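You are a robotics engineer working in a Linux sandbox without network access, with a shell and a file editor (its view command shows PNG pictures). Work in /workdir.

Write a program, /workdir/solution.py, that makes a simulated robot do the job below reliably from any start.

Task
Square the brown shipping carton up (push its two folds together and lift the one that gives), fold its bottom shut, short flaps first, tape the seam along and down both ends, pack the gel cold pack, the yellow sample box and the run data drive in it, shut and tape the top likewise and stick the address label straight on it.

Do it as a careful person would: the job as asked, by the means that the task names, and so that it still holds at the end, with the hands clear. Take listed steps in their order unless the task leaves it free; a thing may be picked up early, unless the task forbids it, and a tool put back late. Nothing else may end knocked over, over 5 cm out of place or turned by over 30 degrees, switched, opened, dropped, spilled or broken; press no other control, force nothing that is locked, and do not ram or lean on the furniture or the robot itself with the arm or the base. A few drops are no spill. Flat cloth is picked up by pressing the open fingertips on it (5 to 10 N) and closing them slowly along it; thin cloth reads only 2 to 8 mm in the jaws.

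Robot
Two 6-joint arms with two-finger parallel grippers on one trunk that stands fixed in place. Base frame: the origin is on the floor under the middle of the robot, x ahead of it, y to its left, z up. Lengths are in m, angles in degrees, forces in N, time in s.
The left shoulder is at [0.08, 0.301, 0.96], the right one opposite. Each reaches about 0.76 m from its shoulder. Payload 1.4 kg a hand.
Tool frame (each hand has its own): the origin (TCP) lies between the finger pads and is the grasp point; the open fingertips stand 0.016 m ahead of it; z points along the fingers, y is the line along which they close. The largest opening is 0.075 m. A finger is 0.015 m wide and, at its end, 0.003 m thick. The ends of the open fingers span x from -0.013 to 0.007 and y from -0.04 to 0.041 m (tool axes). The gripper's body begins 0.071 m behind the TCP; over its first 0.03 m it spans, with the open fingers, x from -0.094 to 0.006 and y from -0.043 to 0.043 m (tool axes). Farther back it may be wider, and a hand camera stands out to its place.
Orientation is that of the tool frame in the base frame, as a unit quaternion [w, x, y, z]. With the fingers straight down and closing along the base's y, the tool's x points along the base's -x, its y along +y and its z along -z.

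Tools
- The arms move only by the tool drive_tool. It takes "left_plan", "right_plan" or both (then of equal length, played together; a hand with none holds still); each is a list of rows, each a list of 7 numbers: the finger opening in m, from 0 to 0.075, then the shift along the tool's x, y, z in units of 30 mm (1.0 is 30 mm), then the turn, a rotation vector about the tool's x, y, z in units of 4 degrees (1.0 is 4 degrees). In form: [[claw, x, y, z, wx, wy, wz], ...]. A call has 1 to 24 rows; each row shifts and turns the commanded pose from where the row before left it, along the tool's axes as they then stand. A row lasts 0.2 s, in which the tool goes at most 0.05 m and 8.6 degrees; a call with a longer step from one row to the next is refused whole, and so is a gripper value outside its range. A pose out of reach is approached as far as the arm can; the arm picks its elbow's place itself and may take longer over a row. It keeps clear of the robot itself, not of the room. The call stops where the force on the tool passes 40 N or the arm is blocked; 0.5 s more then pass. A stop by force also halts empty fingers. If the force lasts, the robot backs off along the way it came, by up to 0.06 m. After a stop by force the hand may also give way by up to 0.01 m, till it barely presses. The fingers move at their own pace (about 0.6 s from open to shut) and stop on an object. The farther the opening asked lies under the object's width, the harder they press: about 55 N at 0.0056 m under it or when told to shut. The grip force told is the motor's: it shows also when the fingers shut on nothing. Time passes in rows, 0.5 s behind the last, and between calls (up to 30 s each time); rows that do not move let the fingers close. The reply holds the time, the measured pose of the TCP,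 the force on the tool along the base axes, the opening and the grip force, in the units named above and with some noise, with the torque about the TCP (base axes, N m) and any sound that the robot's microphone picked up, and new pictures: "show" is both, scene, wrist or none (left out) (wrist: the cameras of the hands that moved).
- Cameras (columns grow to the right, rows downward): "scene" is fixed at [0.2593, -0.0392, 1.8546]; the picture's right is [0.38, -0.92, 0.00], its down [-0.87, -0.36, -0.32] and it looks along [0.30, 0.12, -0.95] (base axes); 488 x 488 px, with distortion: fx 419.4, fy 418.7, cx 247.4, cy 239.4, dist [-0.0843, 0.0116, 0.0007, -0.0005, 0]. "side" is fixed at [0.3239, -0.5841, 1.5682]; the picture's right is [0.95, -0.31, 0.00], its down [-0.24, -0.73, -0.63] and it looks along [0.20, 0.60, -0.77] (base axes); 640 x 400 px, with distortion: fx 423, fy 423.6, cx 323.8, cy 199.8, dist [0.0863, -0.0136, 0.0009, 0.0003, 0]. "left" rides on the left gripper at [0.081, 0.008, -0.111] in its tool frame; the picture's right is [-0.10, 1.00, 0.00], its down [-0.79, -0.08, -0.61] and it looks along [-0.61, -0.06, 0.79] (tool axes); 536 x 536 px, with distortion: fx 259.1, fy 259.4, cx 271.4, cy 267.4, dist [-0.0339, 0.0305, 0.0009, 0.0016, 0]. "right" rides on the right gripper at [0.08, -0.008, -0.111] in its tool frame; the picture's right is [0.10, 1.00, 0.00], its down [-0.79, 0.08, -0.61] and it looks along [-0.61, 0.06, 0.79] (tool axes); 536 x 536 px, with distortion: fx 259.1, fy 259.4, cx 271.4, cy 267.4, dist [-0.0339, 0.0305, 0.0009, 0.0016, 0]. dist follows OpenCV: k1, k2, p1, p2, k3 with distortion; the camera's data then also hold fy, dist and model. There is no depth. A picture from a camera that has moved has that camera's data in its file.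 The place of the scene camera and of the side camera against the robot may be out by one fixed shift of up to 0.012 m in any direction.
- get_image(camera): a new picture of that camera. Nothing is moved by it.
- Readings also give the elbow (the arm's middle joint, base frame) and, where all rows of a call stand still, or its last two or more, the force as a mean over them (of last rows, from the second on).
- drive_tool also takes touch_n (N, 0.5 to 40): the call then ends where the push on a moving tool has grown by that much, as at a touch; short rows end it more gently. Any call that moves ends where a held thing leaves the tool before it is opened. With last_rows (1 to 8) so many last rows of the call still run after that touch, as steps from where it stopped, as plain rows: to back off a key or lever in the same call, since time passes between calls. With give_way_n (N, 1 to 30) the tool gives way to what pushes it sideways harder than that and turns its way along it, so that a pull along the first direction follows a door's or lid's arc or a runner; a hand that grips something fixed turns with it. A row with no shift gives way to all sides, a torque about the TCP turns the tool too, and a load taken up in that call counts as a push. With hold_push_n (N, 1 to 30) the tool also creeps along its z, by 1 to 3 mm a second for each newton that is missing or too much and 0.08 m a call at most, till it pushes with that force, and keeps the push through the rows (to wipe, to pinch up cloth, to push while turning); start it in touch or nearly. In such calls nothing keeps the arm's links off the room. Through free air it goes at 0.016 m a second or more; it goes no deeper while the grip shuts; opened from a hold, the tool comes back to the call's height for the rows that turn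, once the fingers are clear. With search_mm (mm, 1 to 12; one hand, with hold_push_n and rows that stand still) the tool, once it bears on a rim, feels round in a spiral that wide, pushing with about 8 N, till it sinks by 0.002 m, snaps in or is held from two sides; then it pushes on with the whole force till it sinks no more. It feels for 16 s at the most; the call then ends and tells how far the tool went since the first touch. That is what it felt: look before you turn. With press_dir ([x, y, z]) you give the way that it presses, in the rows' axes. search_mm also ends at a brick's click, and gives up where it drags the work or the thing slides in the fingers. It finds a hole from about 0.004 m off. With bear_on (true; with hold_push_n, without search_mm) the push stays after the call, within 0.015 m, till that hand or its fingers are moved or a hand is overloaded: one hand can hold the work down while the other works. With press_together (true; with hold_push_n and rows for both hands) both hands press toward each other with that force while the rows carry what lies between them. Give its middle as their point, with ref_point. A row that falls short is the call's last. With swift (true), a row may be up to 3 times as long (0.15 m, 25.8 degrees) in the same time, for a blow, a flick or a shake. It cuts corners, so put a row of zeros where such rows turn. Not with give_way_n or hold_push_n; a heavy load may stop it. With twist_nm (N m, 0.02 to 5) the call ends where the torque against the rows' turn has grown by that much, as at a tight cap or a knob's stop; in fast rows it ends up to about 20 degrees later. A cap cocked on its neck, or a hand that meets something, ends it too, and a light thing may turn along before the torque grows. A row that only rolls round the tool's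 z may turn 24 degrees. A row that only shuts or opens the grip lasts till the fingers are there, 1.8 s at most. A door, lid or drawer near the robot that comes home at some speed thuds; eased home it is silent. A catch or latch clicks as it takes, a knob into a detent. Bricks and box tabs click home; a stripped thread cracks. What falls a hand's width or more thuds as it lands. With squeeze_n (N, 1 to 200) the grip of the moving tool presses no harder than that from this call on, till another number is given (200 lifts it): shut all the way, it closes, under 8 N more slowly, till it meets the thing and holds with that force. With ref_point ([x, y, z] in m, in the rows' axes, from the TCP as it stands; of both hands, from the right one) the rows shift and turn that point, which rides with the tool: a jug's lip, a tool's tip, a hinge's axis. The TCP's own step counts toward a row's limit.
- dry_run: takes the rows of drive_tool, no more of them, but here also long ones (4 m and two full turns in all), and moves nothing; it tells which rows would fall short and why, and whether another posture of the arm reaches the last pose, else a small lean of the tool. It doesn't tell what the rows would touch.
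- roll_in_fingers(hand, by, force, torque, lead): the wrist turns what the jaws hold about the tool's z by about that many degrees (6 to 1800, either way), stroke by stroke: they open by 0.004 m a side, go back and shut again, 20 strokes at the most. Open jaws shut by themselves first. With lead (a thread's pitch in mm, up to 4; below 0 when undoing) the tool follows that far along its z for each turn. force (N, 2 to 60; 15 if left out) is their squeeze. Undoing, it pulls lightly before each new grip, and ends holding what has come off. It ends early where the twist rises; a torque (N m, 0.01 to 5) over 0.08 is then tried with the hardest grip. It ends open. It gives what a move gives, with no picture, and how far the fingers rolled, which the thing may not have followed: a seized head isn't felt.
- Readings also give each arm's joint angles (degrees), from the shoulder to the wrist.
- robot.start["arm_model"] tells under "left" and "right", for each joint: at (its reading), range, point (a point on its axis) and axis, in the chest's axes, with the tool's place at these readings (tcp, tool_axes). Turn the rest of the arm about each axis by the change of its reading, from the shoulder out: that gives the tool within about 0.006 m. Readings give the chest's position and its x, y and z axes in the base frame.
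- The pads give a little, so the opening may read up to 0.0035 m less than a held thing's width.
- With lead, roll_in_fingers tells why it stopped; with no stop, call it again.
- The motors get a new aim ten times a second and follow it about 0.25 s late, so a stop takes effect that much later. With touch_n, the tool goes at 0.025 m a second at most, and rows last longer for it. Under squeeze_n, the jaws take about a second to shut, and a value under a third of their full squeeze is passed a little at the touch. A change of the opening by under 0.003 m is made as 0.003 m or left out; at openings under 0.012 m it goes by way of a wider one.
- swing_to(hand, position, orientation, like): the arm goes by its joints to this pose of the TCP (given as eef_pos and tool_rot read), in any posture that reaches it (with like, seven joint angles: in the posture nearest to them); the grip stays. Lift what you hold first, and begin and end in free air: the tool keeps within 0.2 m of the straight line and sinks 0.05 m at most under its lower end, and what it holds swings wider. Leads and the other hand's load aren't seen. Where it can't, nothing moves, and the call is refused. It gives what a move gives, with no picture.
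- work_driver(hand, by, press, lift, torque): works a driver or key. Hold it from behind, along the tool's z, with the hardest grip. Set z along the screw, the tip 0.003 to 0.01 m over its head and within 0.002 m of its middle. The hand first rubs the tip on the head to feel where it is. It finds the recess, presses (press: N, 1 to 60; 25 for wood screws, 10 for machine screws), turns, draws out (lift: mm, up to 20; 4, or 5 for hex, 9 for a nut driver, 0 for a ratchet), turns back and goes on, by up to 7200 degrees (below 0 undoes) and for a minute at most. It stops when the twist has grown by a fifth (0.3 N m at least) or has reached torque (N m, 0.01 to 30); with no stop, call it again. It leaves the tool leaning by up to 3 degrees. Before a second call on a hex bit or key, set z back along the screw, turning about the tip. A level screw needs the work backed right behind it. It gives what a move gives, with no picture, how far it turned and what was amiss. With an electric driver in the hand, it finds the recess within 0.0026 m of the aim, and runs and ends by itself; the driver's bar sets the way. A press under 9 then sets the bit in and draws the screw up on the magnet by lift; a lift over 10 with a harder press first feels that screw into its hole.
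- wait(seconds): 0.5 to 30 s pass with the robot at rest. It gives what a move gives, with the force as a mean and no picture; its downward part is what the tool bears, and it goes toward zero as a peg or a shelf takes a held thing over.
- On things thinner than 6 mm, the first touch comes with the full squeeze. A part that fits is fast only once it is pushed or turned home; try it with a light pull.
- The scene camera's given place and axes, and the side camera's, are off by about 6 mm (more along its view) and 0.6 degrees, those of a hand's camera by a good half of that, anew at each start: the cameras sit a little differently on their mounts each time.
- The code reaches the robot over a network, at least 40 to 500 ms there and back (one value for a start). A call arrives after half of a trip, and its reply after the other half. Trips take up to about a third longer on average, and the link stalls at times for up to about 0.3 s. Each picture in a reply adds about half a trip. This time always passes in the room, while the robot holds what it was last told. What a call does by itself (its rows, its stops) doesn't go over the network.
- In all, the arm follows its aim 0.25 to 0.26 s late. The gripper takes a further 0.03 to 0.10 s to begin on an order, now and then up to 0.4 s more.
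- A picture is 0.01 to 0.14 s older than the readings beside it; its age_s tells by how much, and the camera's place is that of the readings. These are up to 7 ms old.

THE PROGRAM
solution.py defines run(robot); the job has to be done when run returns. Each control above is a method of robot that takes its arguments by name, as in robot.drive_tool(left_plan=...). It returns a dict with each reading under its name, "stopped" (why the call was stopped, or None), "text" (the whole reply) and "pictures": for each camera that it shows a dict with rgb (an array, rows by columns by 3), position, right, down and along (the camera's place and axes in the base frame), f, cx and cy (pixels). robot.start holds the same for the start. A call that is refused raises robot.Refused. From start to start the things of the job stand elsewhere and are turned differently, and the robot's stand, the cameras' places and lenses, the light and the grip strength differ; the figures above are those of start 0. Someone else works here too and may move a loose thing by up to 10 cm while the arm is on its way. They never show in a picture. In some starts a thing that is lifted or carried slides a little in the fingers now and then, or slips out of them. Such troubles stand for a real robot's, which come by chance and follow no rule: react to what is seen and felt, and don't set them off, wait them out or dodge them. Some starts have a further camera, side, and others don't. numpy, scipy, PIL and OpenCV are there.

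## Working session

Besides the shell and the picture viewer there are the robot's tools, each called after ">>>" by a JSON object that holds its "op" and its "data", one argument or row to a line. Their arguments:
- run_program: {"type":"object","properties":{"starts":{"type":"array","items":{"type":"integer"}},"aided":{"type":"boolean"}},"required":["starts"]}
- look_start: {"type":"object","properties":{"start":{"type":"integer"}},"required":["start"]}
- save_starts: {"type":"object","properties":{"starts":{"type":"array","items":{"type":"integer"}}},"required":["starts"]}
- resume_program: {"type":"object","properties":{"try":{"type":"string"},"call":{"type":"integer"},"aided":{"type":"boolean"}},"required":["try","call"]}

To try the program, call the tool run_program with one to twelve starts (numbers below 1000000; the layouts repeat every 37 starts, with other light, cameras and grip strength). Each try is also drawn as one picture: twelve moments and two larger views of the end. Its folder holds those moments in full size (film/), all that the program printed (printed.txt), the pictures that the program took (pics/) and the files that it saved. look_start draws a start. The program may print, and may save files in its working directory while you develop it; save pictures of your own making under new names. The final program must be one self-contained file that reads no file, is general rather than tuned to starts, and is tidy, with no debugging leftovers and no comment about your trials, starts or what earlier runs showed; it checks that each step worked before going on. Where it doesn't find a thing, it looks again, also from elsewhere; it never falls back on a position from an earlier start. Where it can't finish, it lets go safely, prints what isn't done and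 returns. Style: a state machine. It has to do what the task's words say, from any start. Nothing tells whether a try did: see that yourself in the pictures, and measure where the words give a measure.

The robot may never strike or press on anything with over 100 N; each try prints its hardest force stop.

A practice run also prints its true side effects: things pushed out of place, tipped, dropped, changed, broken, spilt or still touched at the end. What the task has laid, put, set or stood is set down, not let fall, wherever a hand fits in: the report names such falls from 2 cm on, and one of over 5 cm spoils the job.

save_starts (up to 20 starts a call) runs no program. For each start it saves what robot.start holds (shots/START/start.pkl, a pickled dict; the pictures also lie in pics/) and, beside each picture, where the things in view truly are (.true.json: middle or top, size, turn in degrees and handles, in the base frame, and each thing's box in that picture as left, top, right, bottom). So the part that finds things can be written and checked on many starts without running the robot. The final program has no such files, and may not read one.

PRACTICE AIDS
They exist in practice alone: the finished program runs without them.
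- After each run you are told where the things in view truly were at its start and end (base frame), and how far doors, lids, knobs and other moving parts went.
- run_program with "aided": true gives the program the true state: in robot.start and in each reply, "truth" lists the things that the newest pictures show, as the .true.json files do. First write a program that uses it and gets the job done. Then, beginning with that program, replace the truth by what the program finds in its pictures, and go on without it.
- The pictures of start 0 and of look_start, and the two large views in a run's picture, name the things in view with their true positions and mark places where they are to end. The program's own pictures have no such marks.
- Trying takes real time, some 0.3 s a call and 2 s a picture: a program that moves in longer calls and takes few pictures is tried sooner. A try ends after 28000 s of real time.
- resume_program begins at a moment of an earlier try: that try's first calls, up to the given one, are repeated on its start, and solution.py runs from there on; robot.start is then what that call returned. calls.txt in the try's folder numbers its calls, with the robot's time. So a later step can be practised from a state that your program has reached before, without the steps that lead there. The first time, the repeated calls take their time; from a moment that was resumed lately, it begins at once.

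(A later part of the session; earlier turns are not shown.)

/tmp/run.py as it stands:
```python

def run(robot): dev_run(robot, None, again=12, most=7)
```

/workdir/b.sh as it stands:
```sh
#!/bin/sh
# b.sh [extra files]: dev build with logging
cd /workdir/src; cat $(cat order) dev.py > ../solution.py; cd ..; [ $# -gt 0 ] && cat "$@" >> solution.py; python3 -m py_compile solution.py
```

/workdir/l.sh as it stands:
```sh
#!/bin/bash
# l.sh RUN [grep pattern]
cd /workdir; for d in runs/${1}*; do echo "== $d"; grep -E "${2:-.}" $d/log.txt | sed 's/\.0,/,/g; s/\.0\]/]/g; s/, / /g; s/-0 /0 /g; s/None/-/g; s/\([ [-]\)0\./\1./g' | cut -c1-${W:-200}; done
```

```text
truly, parts that move: brown shipping carton back bottom flap turns from 90 (shut) to 0 (open) degrees: 0 at the start, -8.3 to 90.3 on the way, 90 at the end; brown shipping carton right bottom flap turns from 90 (shut) to 0 (open) degrees: -0 at the start, -0 to 156.5 on the way, 89.7 at the end; brown shipping carton front bottom flap turns from 90 (shut) to 0 (open) degrees: 0 at the start, 0 to 90.3 on the way, 90 at the end; brown shipping carton back wall turns from 90 (shut) to 0 (open) degrees: 178 at the start, 45 to 178 on the way, 91.5 at the end; brown shipping carton left bottom flap turns from 90 (shut) to 0 (open) degrees: 0 at the start, 0 to 155.6 on the way, 89.7 at the end; brown shipping carton right wall turns from 90 (shut) to 0 (open) degrees: 2 at the start, 2 to 135 on the way, 88.5 at the end; brown shipping carton left wall turns from 90 (shut) to 0 (open) degrees: 2 at the start, 2 to 135 on the way, 88.5 at the end; brown shipping carton back top flap turns from 90 (shut) to 0 (open) degrees: 0 at the start, -0.1 to 90.3 on the way, 90.2 at the end

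start 218: the program ran to its end; ended at 1107 s after 746 calls; force stops 0; side effects: none; picture: runs/095_start218/film.png
truly, at the start (base frame, m): brown shipping carton middle [0.433, 0.112, 0.742], turned -99.0 degrees; gel cold pack middle [0.355, 0.402, 0.757], turned -26.0 degrees; brown shipping carton inside top [0.389, 0.119, 0.828], turned -99.0 degrees; yellow sample box middle [0.404, 0.479, 0.765], turned -29.0 degrees; run data drive middle [0.453, 0.557, 0.754], turned -33.0 degrees; address label middle [0.318, -0.442, 0.821], turned -89.0 degrees; brown shipping carton back bottom flap middle [0.314, -0.041, 0.752], turned to 0.0 degrees (shut 90.0, open 0.0); brown shipping carton back wall middle [0.407, -0.056, 0.752], turned to 178.0 degrees (shut 90.0, open 0.0); brown shipping carton front bottom flap middle [0.34, 0.127, 0.742], turned to 0.0 degrees (shut 90.0, open 0.0); brown shipping carton left bottom flap middle [0.35, 0.161, 0.749], turned to 0.0 degrees (shut 90.0, open 0.0); brown shipping carton left wall middle [0.438, 0.147, 0.749], turned to 2.0 degrees (shut 90.0, open 0.0); brown shipping carton back top flap middle [0.5, -0.07, 0.752], turned to 0.0 degrees (shut 90.0, open 0.0); outgoing goods board middle [0.404, 0.479, 0.742], turned -32.0 degrees; brown shipping carton front top flap middle [0.526, 0.098, 0.742], turned to 0.0 degrees (shut 90.0, open 0.0); blue tape gun middle [0.36, -0.287, 0.774], turned 11.0 degrees; brown shipping carton left top flap middle [0.527, 0.133, 0.749], turned to 0.0 degrees (shut 90.0, open 0.0)
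truly, at the end (base frame, m): brown shipping carton middle [0.506, 0.058, 0.792], turned -61.0 degrees; address label middle [0.394, -0.016, 0.845], turned 29.0 degrees; label feeder middle [0.344, -0.442, 0.782], turned -89.0 degrees; outgoing goods board middle [0.404, 0.479, 0.742], turned -32.0 degrees; packing tool board middle [0.372, -0.366, 0.742], turned -89.0 degrees; blue tape gun middle [0.359, -0.287, 0.774], turned 11.0 degrees
truly, parts that move: brown shipping carton back bottom flap turns from 90 (shut) to 0 (open) degrees: 0 at the start, -8.5 to 90.3 on the way, 90 at the end; brown shipping carton back wall turns from 90 (shut) to 0 (open) degrees: 178 at the start, 45 to 178 on the way, 92.2 at the end; brown shipping carton front bottom flap turns from 90 (shut) to 0 (open) degrees: 0 at the start, 0 to 90.3 on the way, 90 at the end; brown shipping carton left bottom flap turns from 90 (shut) to 0 (open) degrees: 0 at the start, 0 to 154.6 on the way, 89.7 at the end; brown shipping carton left wall turns from 90 (shut) to 0 (open) degrees: 2 at the start, 2 to 135 on the way, 87.8 at the end; brown shipping carton back top flap turns from 90 (shut) to 0 (open) degrees: 0 at the start, 0 to 90.3 on the way, 90.2 at the end; brown shipping carton front top flap turns from 90 (shut) to 0 (open) degrees: 0 at the start, 0 to 90.3 on the way, 90.2 at the end; brown shipping carton left top flap turns from 90 (shut) to 0 (open) degrees: 0 at the start, 0 to 152.7 on the way, 89.9 at the end

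start 206: the program ran to its end; ended at 262 s after 193 calls; force stops 0; side effects: parcel back is still touched; parcel left is still touched; picture: runs/095_start206/film.png
truly, at the start (base frame, m): brown shipping carton middle [0.544, 0.141, 0.742], turned -126.0 degrees; gel cold pack middle [0.622, 0.538, 0.757], turned 111.0 degrees; brown shipping carton inside top [0.508, 0.168, 0.828], turned -126.0 degrees; yellow sample box middle [0.533, 0.514, 0.765], turned 108.0 degrees; run data drive middle [0.444, 0.491, 0.754], turned 104.0 degrees; address label middle [0.407, -0.39, 0.821], turned -101.0 degrees; brown shipping carton right bottom flap middle [0.351, 0.029, 0.745], turned to -0.0 degrees (shut 90.0, open 0.0); brown shipping carton back bottom flap middle [0.368, 0.059, 0.752], turned to 0.0 degrees (shut 90.0, open 0.0); brown shipping carton right wall middle [0.423, -0.025, 0.745], turned to 2.0 degrees (shut 90.0, open 0.0); brown shipping carton back wall middle [0.444, 0.004, 0.752], turned to 178.0 degrees (shut 90.0, open 0.0); brown shipping carton back top flap middle [0.52, -0.051, 0.752], turned to 0.0 degrees (shut 90.0, open 0.0); brown shipping carton front bottom flap middle [0.468, 0.197, 0.742], turned to 0.0 degrees (shut 90.0, open 0.0); blue tape gun middle [0.48, -0.247, 0.774], turned -1.0 degrees; brown shipping carton left bottom flap middle [0.492, 0.223, 0.749], turned to 0.0 degrees (shut 90.0, open 0.0); brown shipping carton left wall middle [0.565, 0.17, 0.749], turned to 2.0 degrees (shut 90.0, open 0.0); brown shipping carton front top flap middle [0.62, 0.086, 0.742], turned to 0.0 degrees (shut 90.0, open 0.0)
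truly, at the end (base frame, m): brown shipping carton middle [0.494, 0.181, 0.742], turned -100.0 degrees; gel cold pack middle [0.622, 0.538, 0.757], turned 111.0 degrees; brown shipping carton inside top [0.45, 0.189, 0.828], turned -100.0 degrees; yellow sample box middle [0.533, 0.514, 0.765], turned 108.0 degrees; run data drive middle [0.444, 0.491, 0.754], turned 104.0 degrees; address label middle [0.407, -0.39, 0.821], turned -101.0 degrees; brown shipping carton left wall middle [0.5, 0.215, 0.749], turned to 2.0 degrees (shut 90.0, open 0.0); brown shipping carton right wall middle [0.457, -0.021, 0.745], turned to 2.0 degrees (shut 90.0, open 0.0); brown shipping carton left bottom flap middle [0.412, 0.231, 0.748], turned to 0.2 degrees (shut 90.0, open 0.0); brown shipping carton right bottom flap middle [0.368, -0.005, 0.745], turned to -0.1 degrees (shut 90.0, open 0.0); brown shipping carton back wall middle [0.463, 0.014, 0.752], turned to 178.0 degrees (shut 90.0, open 0.0); brown shipping carton left top flap middle [0.589, 0.199, 0.748], turned to 0.3 degrees (shut 90.0, open 0.0); brown shipping carton front bottom flap middle [0.402, 0.198, 0.742], turned to 0.1 degrees (shut 90.0, open 0.0); blue tape gun middle [0.48, -0.247, 0.774], turned -1.0 degrees; brown shipping carton back bottom flap middle [0.371, 0.03, 0.751], turned to 0.4 degrees (shut 90.0, open 0.0); brown shipping carton front top flap middle [0.586, 0.164, 0.742], turned to 0.1 degrees (shut 90.0, open 0.0)
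truly, parts that move: brown shipping carton right bottom flap turns from 90 (shut) to 0 (open) degrees: -0 at the start, -0.1 to 0.2 on the way, -0.1 at the end; brown shipping carton back bottom flap turns from 90 (shut) to 0 (open) degrees: 0 at the start, 0 to 0.4 on the way, 0.4 at the end; brown shipping carton right wall turns from 90 (shut) to 0 (open) degrees: 2 at the start, 2 to 2.1 on the way, 2 at the end; brown shipping carton back wall turns from 90 (shut) to 0 (open) degrees: 178 at the start, 177.9 to 178 on the way, 178 at the end; brown shipping carton back top flap turns from 90 (shut) to 0 (open) degrees: 0 at the start, 0 to 0.4 on the way, 0.4 at the end; brown shipping carton front bottom flap turns from 90 (shut) to 0 (open) degrees: 0 at the start, 0 to 0.1 on the way, 0.1 at the end; brown shipping carton left bottom flap turns from 90 (shut) to 0 (open) degrees: 0 at the start, 0 to 0.2 on the way, 0.2 at the end; brown shipping carton left wall turns from 90 (shut) to 0 (open) degrees: 2 at the start, 2 to 2.1 on the way, 2 at the end
```

```bash
cd /workdir; W=200 ./l.sh 095 '!! [^f]|END|GiveUp|label seen|tape seen' | head -100
```

```text
== runs/095_start185
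tape seen [1 1 .25 1] [1 1] [1]
END short_flaps #863 real 2219
== runs/095_start190
!! seek grasp -2366.095 736.175 [.669 0 -.743 -.056 0 -.004]
!! again the tape gun has swung down in the fingers
!! seek grasp 980.296 980.296 [.669 0 -.743 -.056 0 -.004]
!! making way for right
!! again there is no free way for the right arm
!! seek grasp 544.894 591.628 [.629 0 -.777 -.056 0 -.004]
!! making way for right
!! again there is no free way for the right arm
!! seek grasp -240.827 112.745 [.545 0 -.839 -.056 0 -.004]
!! making way for right
!! again there is no free way for the right arm
!! seek grasp -497.878 36.798 [.545 0 -.839 -.056 0 -.004]
!! making way for right
!! again there is no free way for the right arm
!! seek grasp -347.32 78.957 [.545 0 -.839 -.056 0 -.004]
!! making way for right
!! again there is no free way for the right arm
!! seek grasp -634.128 .0 [-.407 0 -.914 -.056 0 -.004]
!! making way for right
!! again there is no free way for the right arm
END tape #306 real 873
== runs/095_start195
tape seen [1 1 1 1] [1 1] [1]
tape seen [1 1 1 1] [1 1] [1]
label seen [.003 .002 .755] .744 .957
label seen [.002 .002 .378] .75 1.0
END done #756 real 2158
== runs/095_start203
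tape seen [1 1 1] [1] [1]
!! again the yellow sample box wasn't gripped
tape seen [1 1 1 .82] [1] [1]
label seen [.002 -.002 .186] .803 .923
label seen [.002 -.001 -.03] .819 .906
END done #803 real 1999
== runs/095_start204
!! again the tape gun missed the carton
tape seen [1 1 1 .9] [1 1] [1]
tape seen [1 1 1 .4] [1 1] [1]
label seen [.001 .007 -0] .702 1.0
label seen [.003 -.001 -.275] .772 1.0
label seen [.002 -.003 -.032] .767 .944
END done #821 real 2124
== runs/095_start206
!! again a hand met something hard
!! again a hand met something hard
!! again a hand met something hard
!! again a hand met something hard
!! again a hand met something hard
!! again a hand met something hard
!! again a hand met something hard
!! again a hand met something hard
END recover #193 real 425
== runs/095_start207
tape seen [1 1 1 1 .67] [1 1] [1]
tape seen [1 1 1 1 .83] [1 1] [1]
label seen [-.002 .001 1.169] .687 .957
label seen [-.003 .001 .575] .689 .983
END done #944 real 2798
== runs/095_start208
tape seen [1 1 1 .83] [1] [1]
END long_flaps #789 real 2200
== runs/095_start212
tape seen [1 1 1 .92] [1 1] [1]
!! again the yellow sample box wasn't gripped
tape seen [1 1 1 1 .93] [1 1 1] [1]
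label seen [.004 .004 -1.474] .702 1.0
label seen [.004 .003 -1.426] .713 1.0
END done #847 real 2025
== runs/095_start213
tape seen [1 1 .35 1] [1 0] [1]
tape seen [1 1 .3 1] [1] [1]
label seen [.004 .007 3.179] .735 1.0
label seen [0 -.001 .059] .797 .949
label seen [0 0 -.277] .817 1.0
END done #780 real 1916
== runs/095_start214
tape seen [1 1 1 1] [1] [1]
tape seen [1 1 1 1] [1] [1]
label seen [.007 .005 3.856] .748 1.0
label seen [-.001 -.004 -1.097] .788 1.0
label seen [-.001 -.005 -1.119] .818 .979
END done #857 real 2428
== runs/095_start218
tape seen [1 1 .8] [1] [1]
tape seen [1 1 .2 1] [1] [1]
label seen [-.007 .001 -.847] .719 .923
label seen [-.007 -.001 -1.264] .68 .929
END done #746 real 1926
```

```bash
cd /workdir; cat l.sh; cat d.sh; wc -l src/*.py
```

```text
#!/bin/bash
# l.sh RUN [grep pattern]
cd /workdir; for d in runs/${1}*; do echo "== $d"; grep -E "${2:-.}" $d/log.txt | sed 's/\.0,/,/g; s/\.0\]/]/g; s/, / /g; s/-0 /0 /g; s/None/-/g; s/\([ [-]\)0\./\1./g' | cut -c1-${W:-200}; done
#!/bin/bash
# d.sh [-r RUN@CALL] "python kwargs for dev_run"
cd /workdir; S=None
if [ "$1" = -r ]; then S=$(python3 -c "
import glob,zlib,base64;r,n='$2'.split('@');print(repr(base64.b64encode(zlib.compress(open(sorted(glob.glob('runs/%s*/s%04d_*.pk'%(r,int(n))),key=__import__('os').path.getmtime)[-1],'rb').read())).decode()))"); shift 2; fi
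printf '\ndef run(robot): dev_run(robot, %s, %s)\n' "$S" "$1" > /tmp/run.py; ./b.sh $2 /tmp/run.py
   177 src/bench.py
    86 src/cam.py
   129 src/carton.py
    79 src/dev.py
    90 src/eyes.py
   207 src/job.py
   192 src/kin.py
   270 src/packer.py
   272 src/rig.py
   129 src/room.py
   115 src/see.py
   337 src/shaper.py
   285 src/taper.py
   100 src/things.py
   120 src/touch.py
     2 src/x1.py
  2590 total
```

```bash
cd /workdir; cat src/job.py src/bench.py
```

```text
class Job:
    """The state machine: each state does one step, checks it, and names the next state."""

    def __init__(self, robot):
        self.bench = bench = Bench(robot)
        self.arms, self.mover, self.folder, self.gun = bench.arms, Mover(bench), Folder(bench), Gun(bench)
        self.squarer, self.taper, self.packer, self.labeller = Squarer(bench), Taper(bench, self.gun), Packer(bench), Labeller(bench)
        self.visits, self.broken_off, self.uncreased, self.setbacks = Counter(), None, SIDES, 0
        self.to_do = ["square the carton up", "shut and tape its bottom", *("pack the " + name for name in SIZES),
                      "shut and tape its top", "stick the label on", "put the tape gun back"]

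    def tick_off(self, part):
        if part in self.to_do:
            self.to_do.remove(part)
            self.visits, self.setbacks = Counter(), 0

    def survey(self):
        self.bench.survey()
        return "square"

    def square(self):
        angle = self.bench.carton.angles[0]
        if angle < 30:
            self.squarer.make_room()
            self.squarer.open(min(1.3, 0.9 + 0.1 * self.visits["square"]))
        elif angle < 84:
            self.squarer.bend()
        else:
            self.tick_off("square the carton up")
            return "stand_up"
        return "square"

    def foldable(self, x):
        """How well the open tube stands at a spot for its first folds."""
        return min(self.folder.plan(Inverted(x, (0,) * 4), SHORT, locking)[0] for locking in (True, False))

    def stand_up(self):
        lying = self.bench.carton
        goal, _ = self.mover.station(lambda x: min(self.foldable(x), self.mover.plan_tip(x)[0]), range(-10, 41, 5))
        self.mover.tip(goal)
        return "lock_walls" if self.bench.see_carton(Inverted(goal, (0,) * 4), lying).HEIGHT else "square"

    def lock_walls(self):
        """The short flaps are bent in between the long ones, where they keep the walls square."""
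        self.mover.bring(self.foldable, range(-10, 41, 5))
        self.folder.fold(SHORT, vec(66, 66))
        return "lock_walls" if self.bench.see_carton().is_loose() else "short_flaps"

    def short_flaps(self):
        """The short flaps are bent far in, so that they spring back no higher than level."""
        box = self.bench.carton
        next_up = SIDES if box.LEGS else self.uncreased[-1:]
        if not box.LEGS and self.packer.jutting(next_up[0])[0] > self.free_jut():
            return "shift_goods"
        self.mover.bring(lambda x: self.folder.plan(box._replace(spot=x), SHORT)[0], range(-10, 41, 5))
        reached = self.folder.fold(SHORT, vec(*(158 if side in next_up else 118 for side in SIDES)))
        self.bench.see_carton()
        self.uncreased = [side for side, angle in zip(SIDES, reached) if side in self.uncreased and angle < 151 - 3 * self.setbacks]
        self.setbacks += any(side in self.uncreased for side in next_up)
        return "short_flaps" if self.uncreased else "long_flaps"

    def free_jut(self):
        """How far the goods may reach from the middle toward a short flap that is to swing past it."""
        return 0.049 - 0.005 * self.setbacks

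    def shift_goods(self):
        box, (_, name) = self.bench.carton, self.packer.jutting(self.uncreased[-1])
        self.mover.bring(lambda x: min(1.5 * self.packer.plan_shift(box._replace(spot=x), self.packer.tops[name])[0],
                                       self.folder.plan(box._replace(spot=x), SHORT)[0]), range(-10, 41, 5))
        self.packer.shift(self.uncreased[-1], self.free_jut())
        return "short_flaps"

    def long_flaps(self):
        box = self.bench.carton
        self.mover.bring(lambda x: min(self.taper.plan(box._replace(spot=x))[0], self.folder.plan(box._replace(spot=x), LONG)[0]),
                         range(42, 82, 3), self.taper.limits)
        if min(self.bench.carton.angles[::2]) > 36:
            return "take_gun"
        self.folder.fold(LONG, vec(90, 90))
        jammed = max(self.bench.see_carton().angles[::2]) < 15
        self.uncreased, self.setbacks = SIDES, self.setbacks + jammed
        return "short_flaps" if jammed else "long_flaps"

    def take_gun(self):
        """A gun that can't be taken the other way round where it lies is first laid where it can."""
        if self.gun.park is None:
            self.gun.find_park()
        if self.gun.in_hand() or self.gun.ratings(self.bench.sight("tape gun", "right")[None], REVERSED).max() < 0:
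            self.gun.lay(self.gun.park)
            return "take_gun"
        self.gun.take(REVERSED)
        return "tape"

    def tape(self):
        if not self.gun.in_hand():
            return "take_gun"
        self.gun.measure()
        if self.gun.droop() > Gun.MOST_DROOP or self.taper.plan(self.bench.carton)[0] < -0.05 * self.visits["tape"]:
            self.gun.lay(self.gun.park)
            return "long_flaps"
        self.taper.tape()
        return "park_gun"

    def park_gun(self):
        self.gun.lay(self.gun.park)
        box = self.bench.see_carton()
        if min(box.angles[::2]) < 70 or not self.taper.holds():
            return "long_flaps"
        self.tick_off("shut and tape its " + ("bottom" if box.LEGS else "top"))
        return "turn_over" if box.LEGS else "take_label"

    def handy(self, x):
        """How well the open carton stands at a spot for being packed and for its first folds."""
        box = Upright(x, (0,) * 4)
        return min(self.packer.rating(box), self.folder.plan(box, SHORT)[0])

    def turn_over(self):
        """Lifted between two fingertips near its open end, the carton swings upright by its own weight."""
        box, grips = self.bench.carton, both(lambda side: on_wall(SHORT[side], -0.033, -SIGN[side] * 0.007))
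        lift, land = TABLE + vec(0.1825, Upright.HEIGHT + 0.033) - apply(box.frame, grips["left"][0])[2]
        self.mover.bring(lambda x: self.mover.plan(grips, x, lift, land, box._replace(spot=x))[0], range(10, 46, 5))
        goal, _ = self.mover.station(lambda x: min(0.55 + 0.3 * self.handy(x), self.mover.plan(grips, x, lift, land)[0]),
                                     range(-10, 66, 5))
        self.mover.convey(grips, goal, 6.5, lift, land)
        self.bench.note_carton(Upright(goal, (0,) * 4))
        return "turn_over" if self.bench.see_way_up().LEGS else "pack"

    def pack(self):
        for name in self.packer.contents():
            self.tick_off("pack the " + name)
        if len(self.packer.packed) == len(SIZES):
            self.packer.see_tops()
            return "short_flaps"
        if "left" in self.bench.held:
            self.packer.place()
        else:
            self.mover.bring(self.handy, range(-10, 41, 5))
            self.bench.stand_aside("right")
            self.packer.fetch()
        return "pack"

    def take_label(self):
        box, pinch = self.bench.carton, self.labeller.plan_draw()[1]
        self.mover.bring(lambda x: self.labeller.plan(box._replace(spot=x), pinch)[0], range(10, 82, 5))
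        self.labeller.draw()
        return "lay_label"

    def lay_label(self):
        if self.labeller.lay(1.2 ** (self.visits["lay_label"] - 1)):
            return "stick_label"
        return "lay_label" if "right" in self.bench.held else "take_label"

    def stick_label(self):
        self.labeller.stick()
        if self.labeller.on_carton() is None:
            self.labeller.hold(self.labeller.pinch)
            return "lay_label"
        self.tick_off("stick the label on")
        return "tidy"

    def tidy(self):
        self.bench.stand_aside("left")
        if not self.gun.put_back():
            return "tidy"
        self.tick_off("put the tape gun back")
        self.bench.stand_aside("right")
        return "done"

    def recover(self):
        self.bench.withdraw()
        if self.bench.carton is not None:
            self.bench.see_carton()
        return self.broken_off

    def step(self, state):
        self.visits[state] += 1
        if self.visits[state] > 12:
            raise GiveUp("the step %s didn't succeed" % state)
        try:
            return getattr(self, state)()
        except Again as reason:
            log('!! again', str(reason)); DEV['again'] -= 1 #D
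            if DEV['again'] < 0: raise #D
            if state != "recover":
                self.broken_off = state
            return "recover"

    def give_up(self):
        """Set down whatever is held and leave with open hands, as far as each of these can still be done."""
        for act in (self.bench.withdraw, self.packer.put_back, self.tidy, *(lambda side=side: self.bench.let_go(side, 0.075) for side in SIDES)):
            try:
                act()
            except (GiveUp, Again, self.arms.robot.Refused) as reason:
                print("While letting go:", reason)


def run(robot):
    job, state = Job(robot), "survey"
    try:
        while state != "done":
            state = job.step(state)
        print("The carton is packed, taped and labelled.")
    except (GiveUp, robot.Refused) as reason:
        job.give_up()
        print("Stopped because %s. Not done: %s." % (reason, ", ".join(job.to_do) or "nothing"))


class Bench:
    """The arms, the cameras and what is known of the things on the table."""

    def __init__(self, robot):
        FAULTS.update(both(lambda side: np.zeros(12)))
        self.room = Room()
        self.arms = Arms(robot, self.room)
        self.eyes = Eyes(self.arms)
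        self.places, self.held, self.views = {}, {}, []
        self.carton, self.brink, self.doubted = None, None, False
        self.room.put("table", pose((0.7, 0, TABLE - 0.05)), (1.1, 2, 0.1))
        self.room.put("unseen low", pose((0.7, 0, TABLE)), (1, 2, 0.2))
        self.room.put("unseen far", pose((1.1, 0, TABLE)), (1, 2, 0.56))

    def note(self, name, F):
        self.places[name] = F
        self.room.swap(name, [(F @ pose(middle), size) for middle, size in BULK[name]])

    def note_carton(self, carton):
        self.carton = carton
        self.room.swap("carton", carton.blocks())

    def take_up(self, side, name, held, balls, weight=0.0, middle=(0, 0, 0), tip=None):
        """Note a thing as held: its frame in the tool's, and in its own frame its bulk, middle and working point."""
        self.held[side] = name, held
        self.room.drop(name)
        self.arms.carry(side, [(*apply(held, ball[:3]), ball[3]) for ball in balls], weight, apply(held, middle),
                        TIP if tip is None else apply(held, tip))

    def let_go(self, side, opening):
        self.held.pop(side, None)
        self.arms.carry(side)
        self.arms.trim[side] = np.zeros(6)
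        self.arms.relax(side)
        self.arms.grip(side, opening, squeeze_n=200)

    def withdraw(self):
        """Note where a thing has slipped out, and lift both hands off whatever they are near."""
        arms, lifts, targets = self.arms, np.arange(0, 0.23, 0.02), {}
        for side in filter(arms.emptied, SIDES):
            name, held = self.held.pop(side)
            arms.carry(side)
            self.note(name, on_table(spot(arms.at(side) @ held)))
        for side in SIDES:
            if side not in self.held and arms.width(side) > arms.claw[side] + 0.001:
                self.let_go(side, 0.07)
            T = np.array([moved(arms.at(side), lift * UP) for lift in lifts])
            Q, margin = ik_rows(side, T)
            gap = np.minimum(self.room.clearance(side, Q, arms.width(side)), 0.03)
            targets[side] = T[np.argmax(gap - lifts / 50 - (margin < min(0, margin[0])))]
        arms.move(targets, 0.012)

    def floor_room(self, spots, footprint, overhang, skip=()):
        """For each spot, how far the points of a footprint keep from other things and from hanging too far over."""
        points = footprint @ spins(2, spots[:, 2]).transpose(0, 2, 1) + frames(spots)[:, None, :3, 3]
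        inside = apply(inv(self.brink), points)[..., 0] + overhang
        return np.minimum(self.room.distance(points, ("table", "carton") + skip), inside).min(1)

    def stand_aside(self, *sides):
        self.arms.go({side: aside(side) for side in sides})

    def look_at(self, point, sides, distance, swerve=0.0, dip=60.0):
        targets, balls = {}, both(self.arms.balls)
        for side in sides:
            other = balls[other_side(side)] if targets or len(sides) == 1 else None
            targets[side] = self.eyes.lookout(side, point, distance, -swerve * SIGN[side], dip, other)
            balls[side] = self.room.posed(side, targets[side], 0.075)
        self.arms.go(targets)
        return self.eyes.look(*sides)

    def calibrate(self):
        """Find the flat carton and measure the arms and cameras against it."""
        for swerve in (10, 30, -10):
            views = self.look_at(vec(0.45, 0.05, TABLE), SIDES, 0.45, swerve)
            self.stand_aside(*SIDES)
            before = self.eyes.overview()
            sightings = (find(some, THINGS["flat carton"], vec(0.45, 0.1, 0), vec(0.25, 0.3, 70))
                         for some in (before, views[:1], views[1:]))
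            carton = next((F for F in sightings if F is not None), None)
            if carton is None:
                continue
            for side in SIDES:
                views += self.eyes.tour(side, apply(carton, (0, -0.085, 0.01)), 6)
                self.stand_aside(side)
            after = self.eyes.overview()
            again = find(after, THINGS["flat carton"], spot(carton), vec(0.12, 0.12, 30))
            log('carton', spot(carton), again is not None and spot(again)) #D
            if (again is None or np.abs(again - carton)[:2, 3].max() < 0.006) and self.eyes.calibrate(views + after, carton):
                self.note_carton(find_carton(views + after, Tube(spot(carton), (2,)))[0])
                return views + after
        raise GiveUp("the flat carton wasn't seen well enough")

    def survey(self):
        views = self.calibrate()
        self.room.fence_pole()
        self.brink, fixed = find_brink(views), views[-len(self.eyes.fixed):]
        log('brink', spot(self.brink), *find_brink.last) #D
        areas = [(["leaflet"], SIDES, vec(0.7, 0.1, 0), vec(0.2, 0.3, 35)),
                 (list(SIZES), ["left"], vec(0.45, 0.5, 0), vec(0.3, 0.3, 90)),
                 (["tape gun", "address label"], ["right"], vec(0.42, -0.36, 0), vec(0.27, 0.3, 50))]
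        for names, sides, centre, span in areas:
            for swerve, dip in ((10, 70), (35, 60), (-25, 60)):
                near = self.look_at(vec(*centre[:2], TABLE), sides, 0.48, swerve, dip)
                for name in names:
                    F = find(fixed + near, THINGS[name], centre, span)
                    self.told(name, F) #D
                    if F is not None:
                        self.note(name, F)
                names = [name for name in names if name not in self.places]
                if not names:
                    break
            else:
                raise GiveUp("the %s wasn't found" % names[0])
        self.note("tool board", self.places["address label"])
        self.note("goods board", self.places["yellow sample box"])
        self.room.drop("unseen")

    def overview_of(self, name):
        """The fixed cameras' pictures, with the carton masked out where it stands before a thing."""
        views = self.eyes.overview()
        for view in views:
            if np.linalg.norm((view.T - self.carton.frame)[:3, 3]) < np.linalg.norm((view.T - self.places.get(name, view.T))[:3, 3]):
                view.clear &= ~view.cover(self.carton.polygons())
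        return views

    def sight(self, name, side):
        """Look at a thing from near by, with the hand that is to take it; farther round if it isn't there."""
        centre = spot(self.places[name])
        for swerve, dip, distance, span in ((0, 75, 0.3, (0.02, 0.02, 15)), (0, 75, 0.45, (0.13, 0.13, 180)),
                                            (35, 60, 0.48, (0.2, 0.2, 180)), (-35, 60, 0.48, (0.2, 0.2, 180))):
            views = self.look_at(self.places[name][:3, 3], [side], distance, swerve, dip) + self.overview_of(name)
            for some in (views, views[:1]):
                F = find(some, THINGS[name], centre, vec(*span))
                self.told(name, F) #D
                if F is not None:
                    self.note(name, F)
                    return F
        raise GiveUp("the %s wasn't found again" % name)

    def see_carton(self, *guesses):
        """Look at the carton with all cameras and note which of the guesses it is, and where."""
        guesses, views = guesses or [self.carton], []
        for swerve, dip in ((25, 45), (0, 60), (45, 35)):
            free = [side for side in SIDES if not len(self.room.load[side])]
            views += self.look_at(guesses[0].polygons().mean((0, 1)), free, 0.47, swerve, dip) + self.eyes.overview()
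            for span in (None, vec(0.13, 0.13, 50)):
                carton, share = max((find_carton(views, guess, span) for guess in guesses), key=lambda found: found[1])
                carton, share = find_carton(views, carton)
                self.told_carton(carton, share) #D
                if share > (0.65 if span is None else 0.5):
                    self.note_carton(carton)
                    self.views = views
                    return carton
        raise GiveUp("the carton wasn't recognised")

    def see_way_up(self):
        """With one end open, the carton's outline is alike whichever way it lies; its tape tells which."""
        wrong = [shape(self.carton.spot, (90,) * 4) for shape in (Inverted, Toppled, ToppledAway)]
        x = self.see_carton(self.carton, *wrong).spot
        fits = [find_carton(self.views, guess._replace(spot=x))[0] for guess in (Upright(x, (0,) * 4), *wrong)]
        faces = [sum(bool(shows_tape(self.views, fit, face)) for face in TAPED) for fit in fits[1:]]
        self.note_carton(find_carton(self.views, fits[np.argmax([0, *faces])])[0])
        self.told_carton(self.carton, max(faces)) #D
        return self.carton

    def approach(self, targets, name="carton"):
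        """Go to poses close to a thing, and make sure that it is still there. A doubt is raised only once in a row."""
        self.arms.go(targets)
        marks, F = (card_marks(self.carton), on_table(self.carton.spot)) if name == "carton" else (THINGS[name].marks, self.places[name])
        views = self.overview_of(name) + self.eyes.look(*targets)
        here, best = (search(views, marks, spot(F), span, (0.02, 15))[1] for span in (vec(0.005, 0.005, 2), vec(0.11, 0.11, 30)))
        log('glance', name, 'p%d' % DEV['pic'], here, best) #D
        self.doubted = best > 1.1 * here and not self.doubted
        if self.doubted:
            raise Again("the %s has been moved" % name)
```

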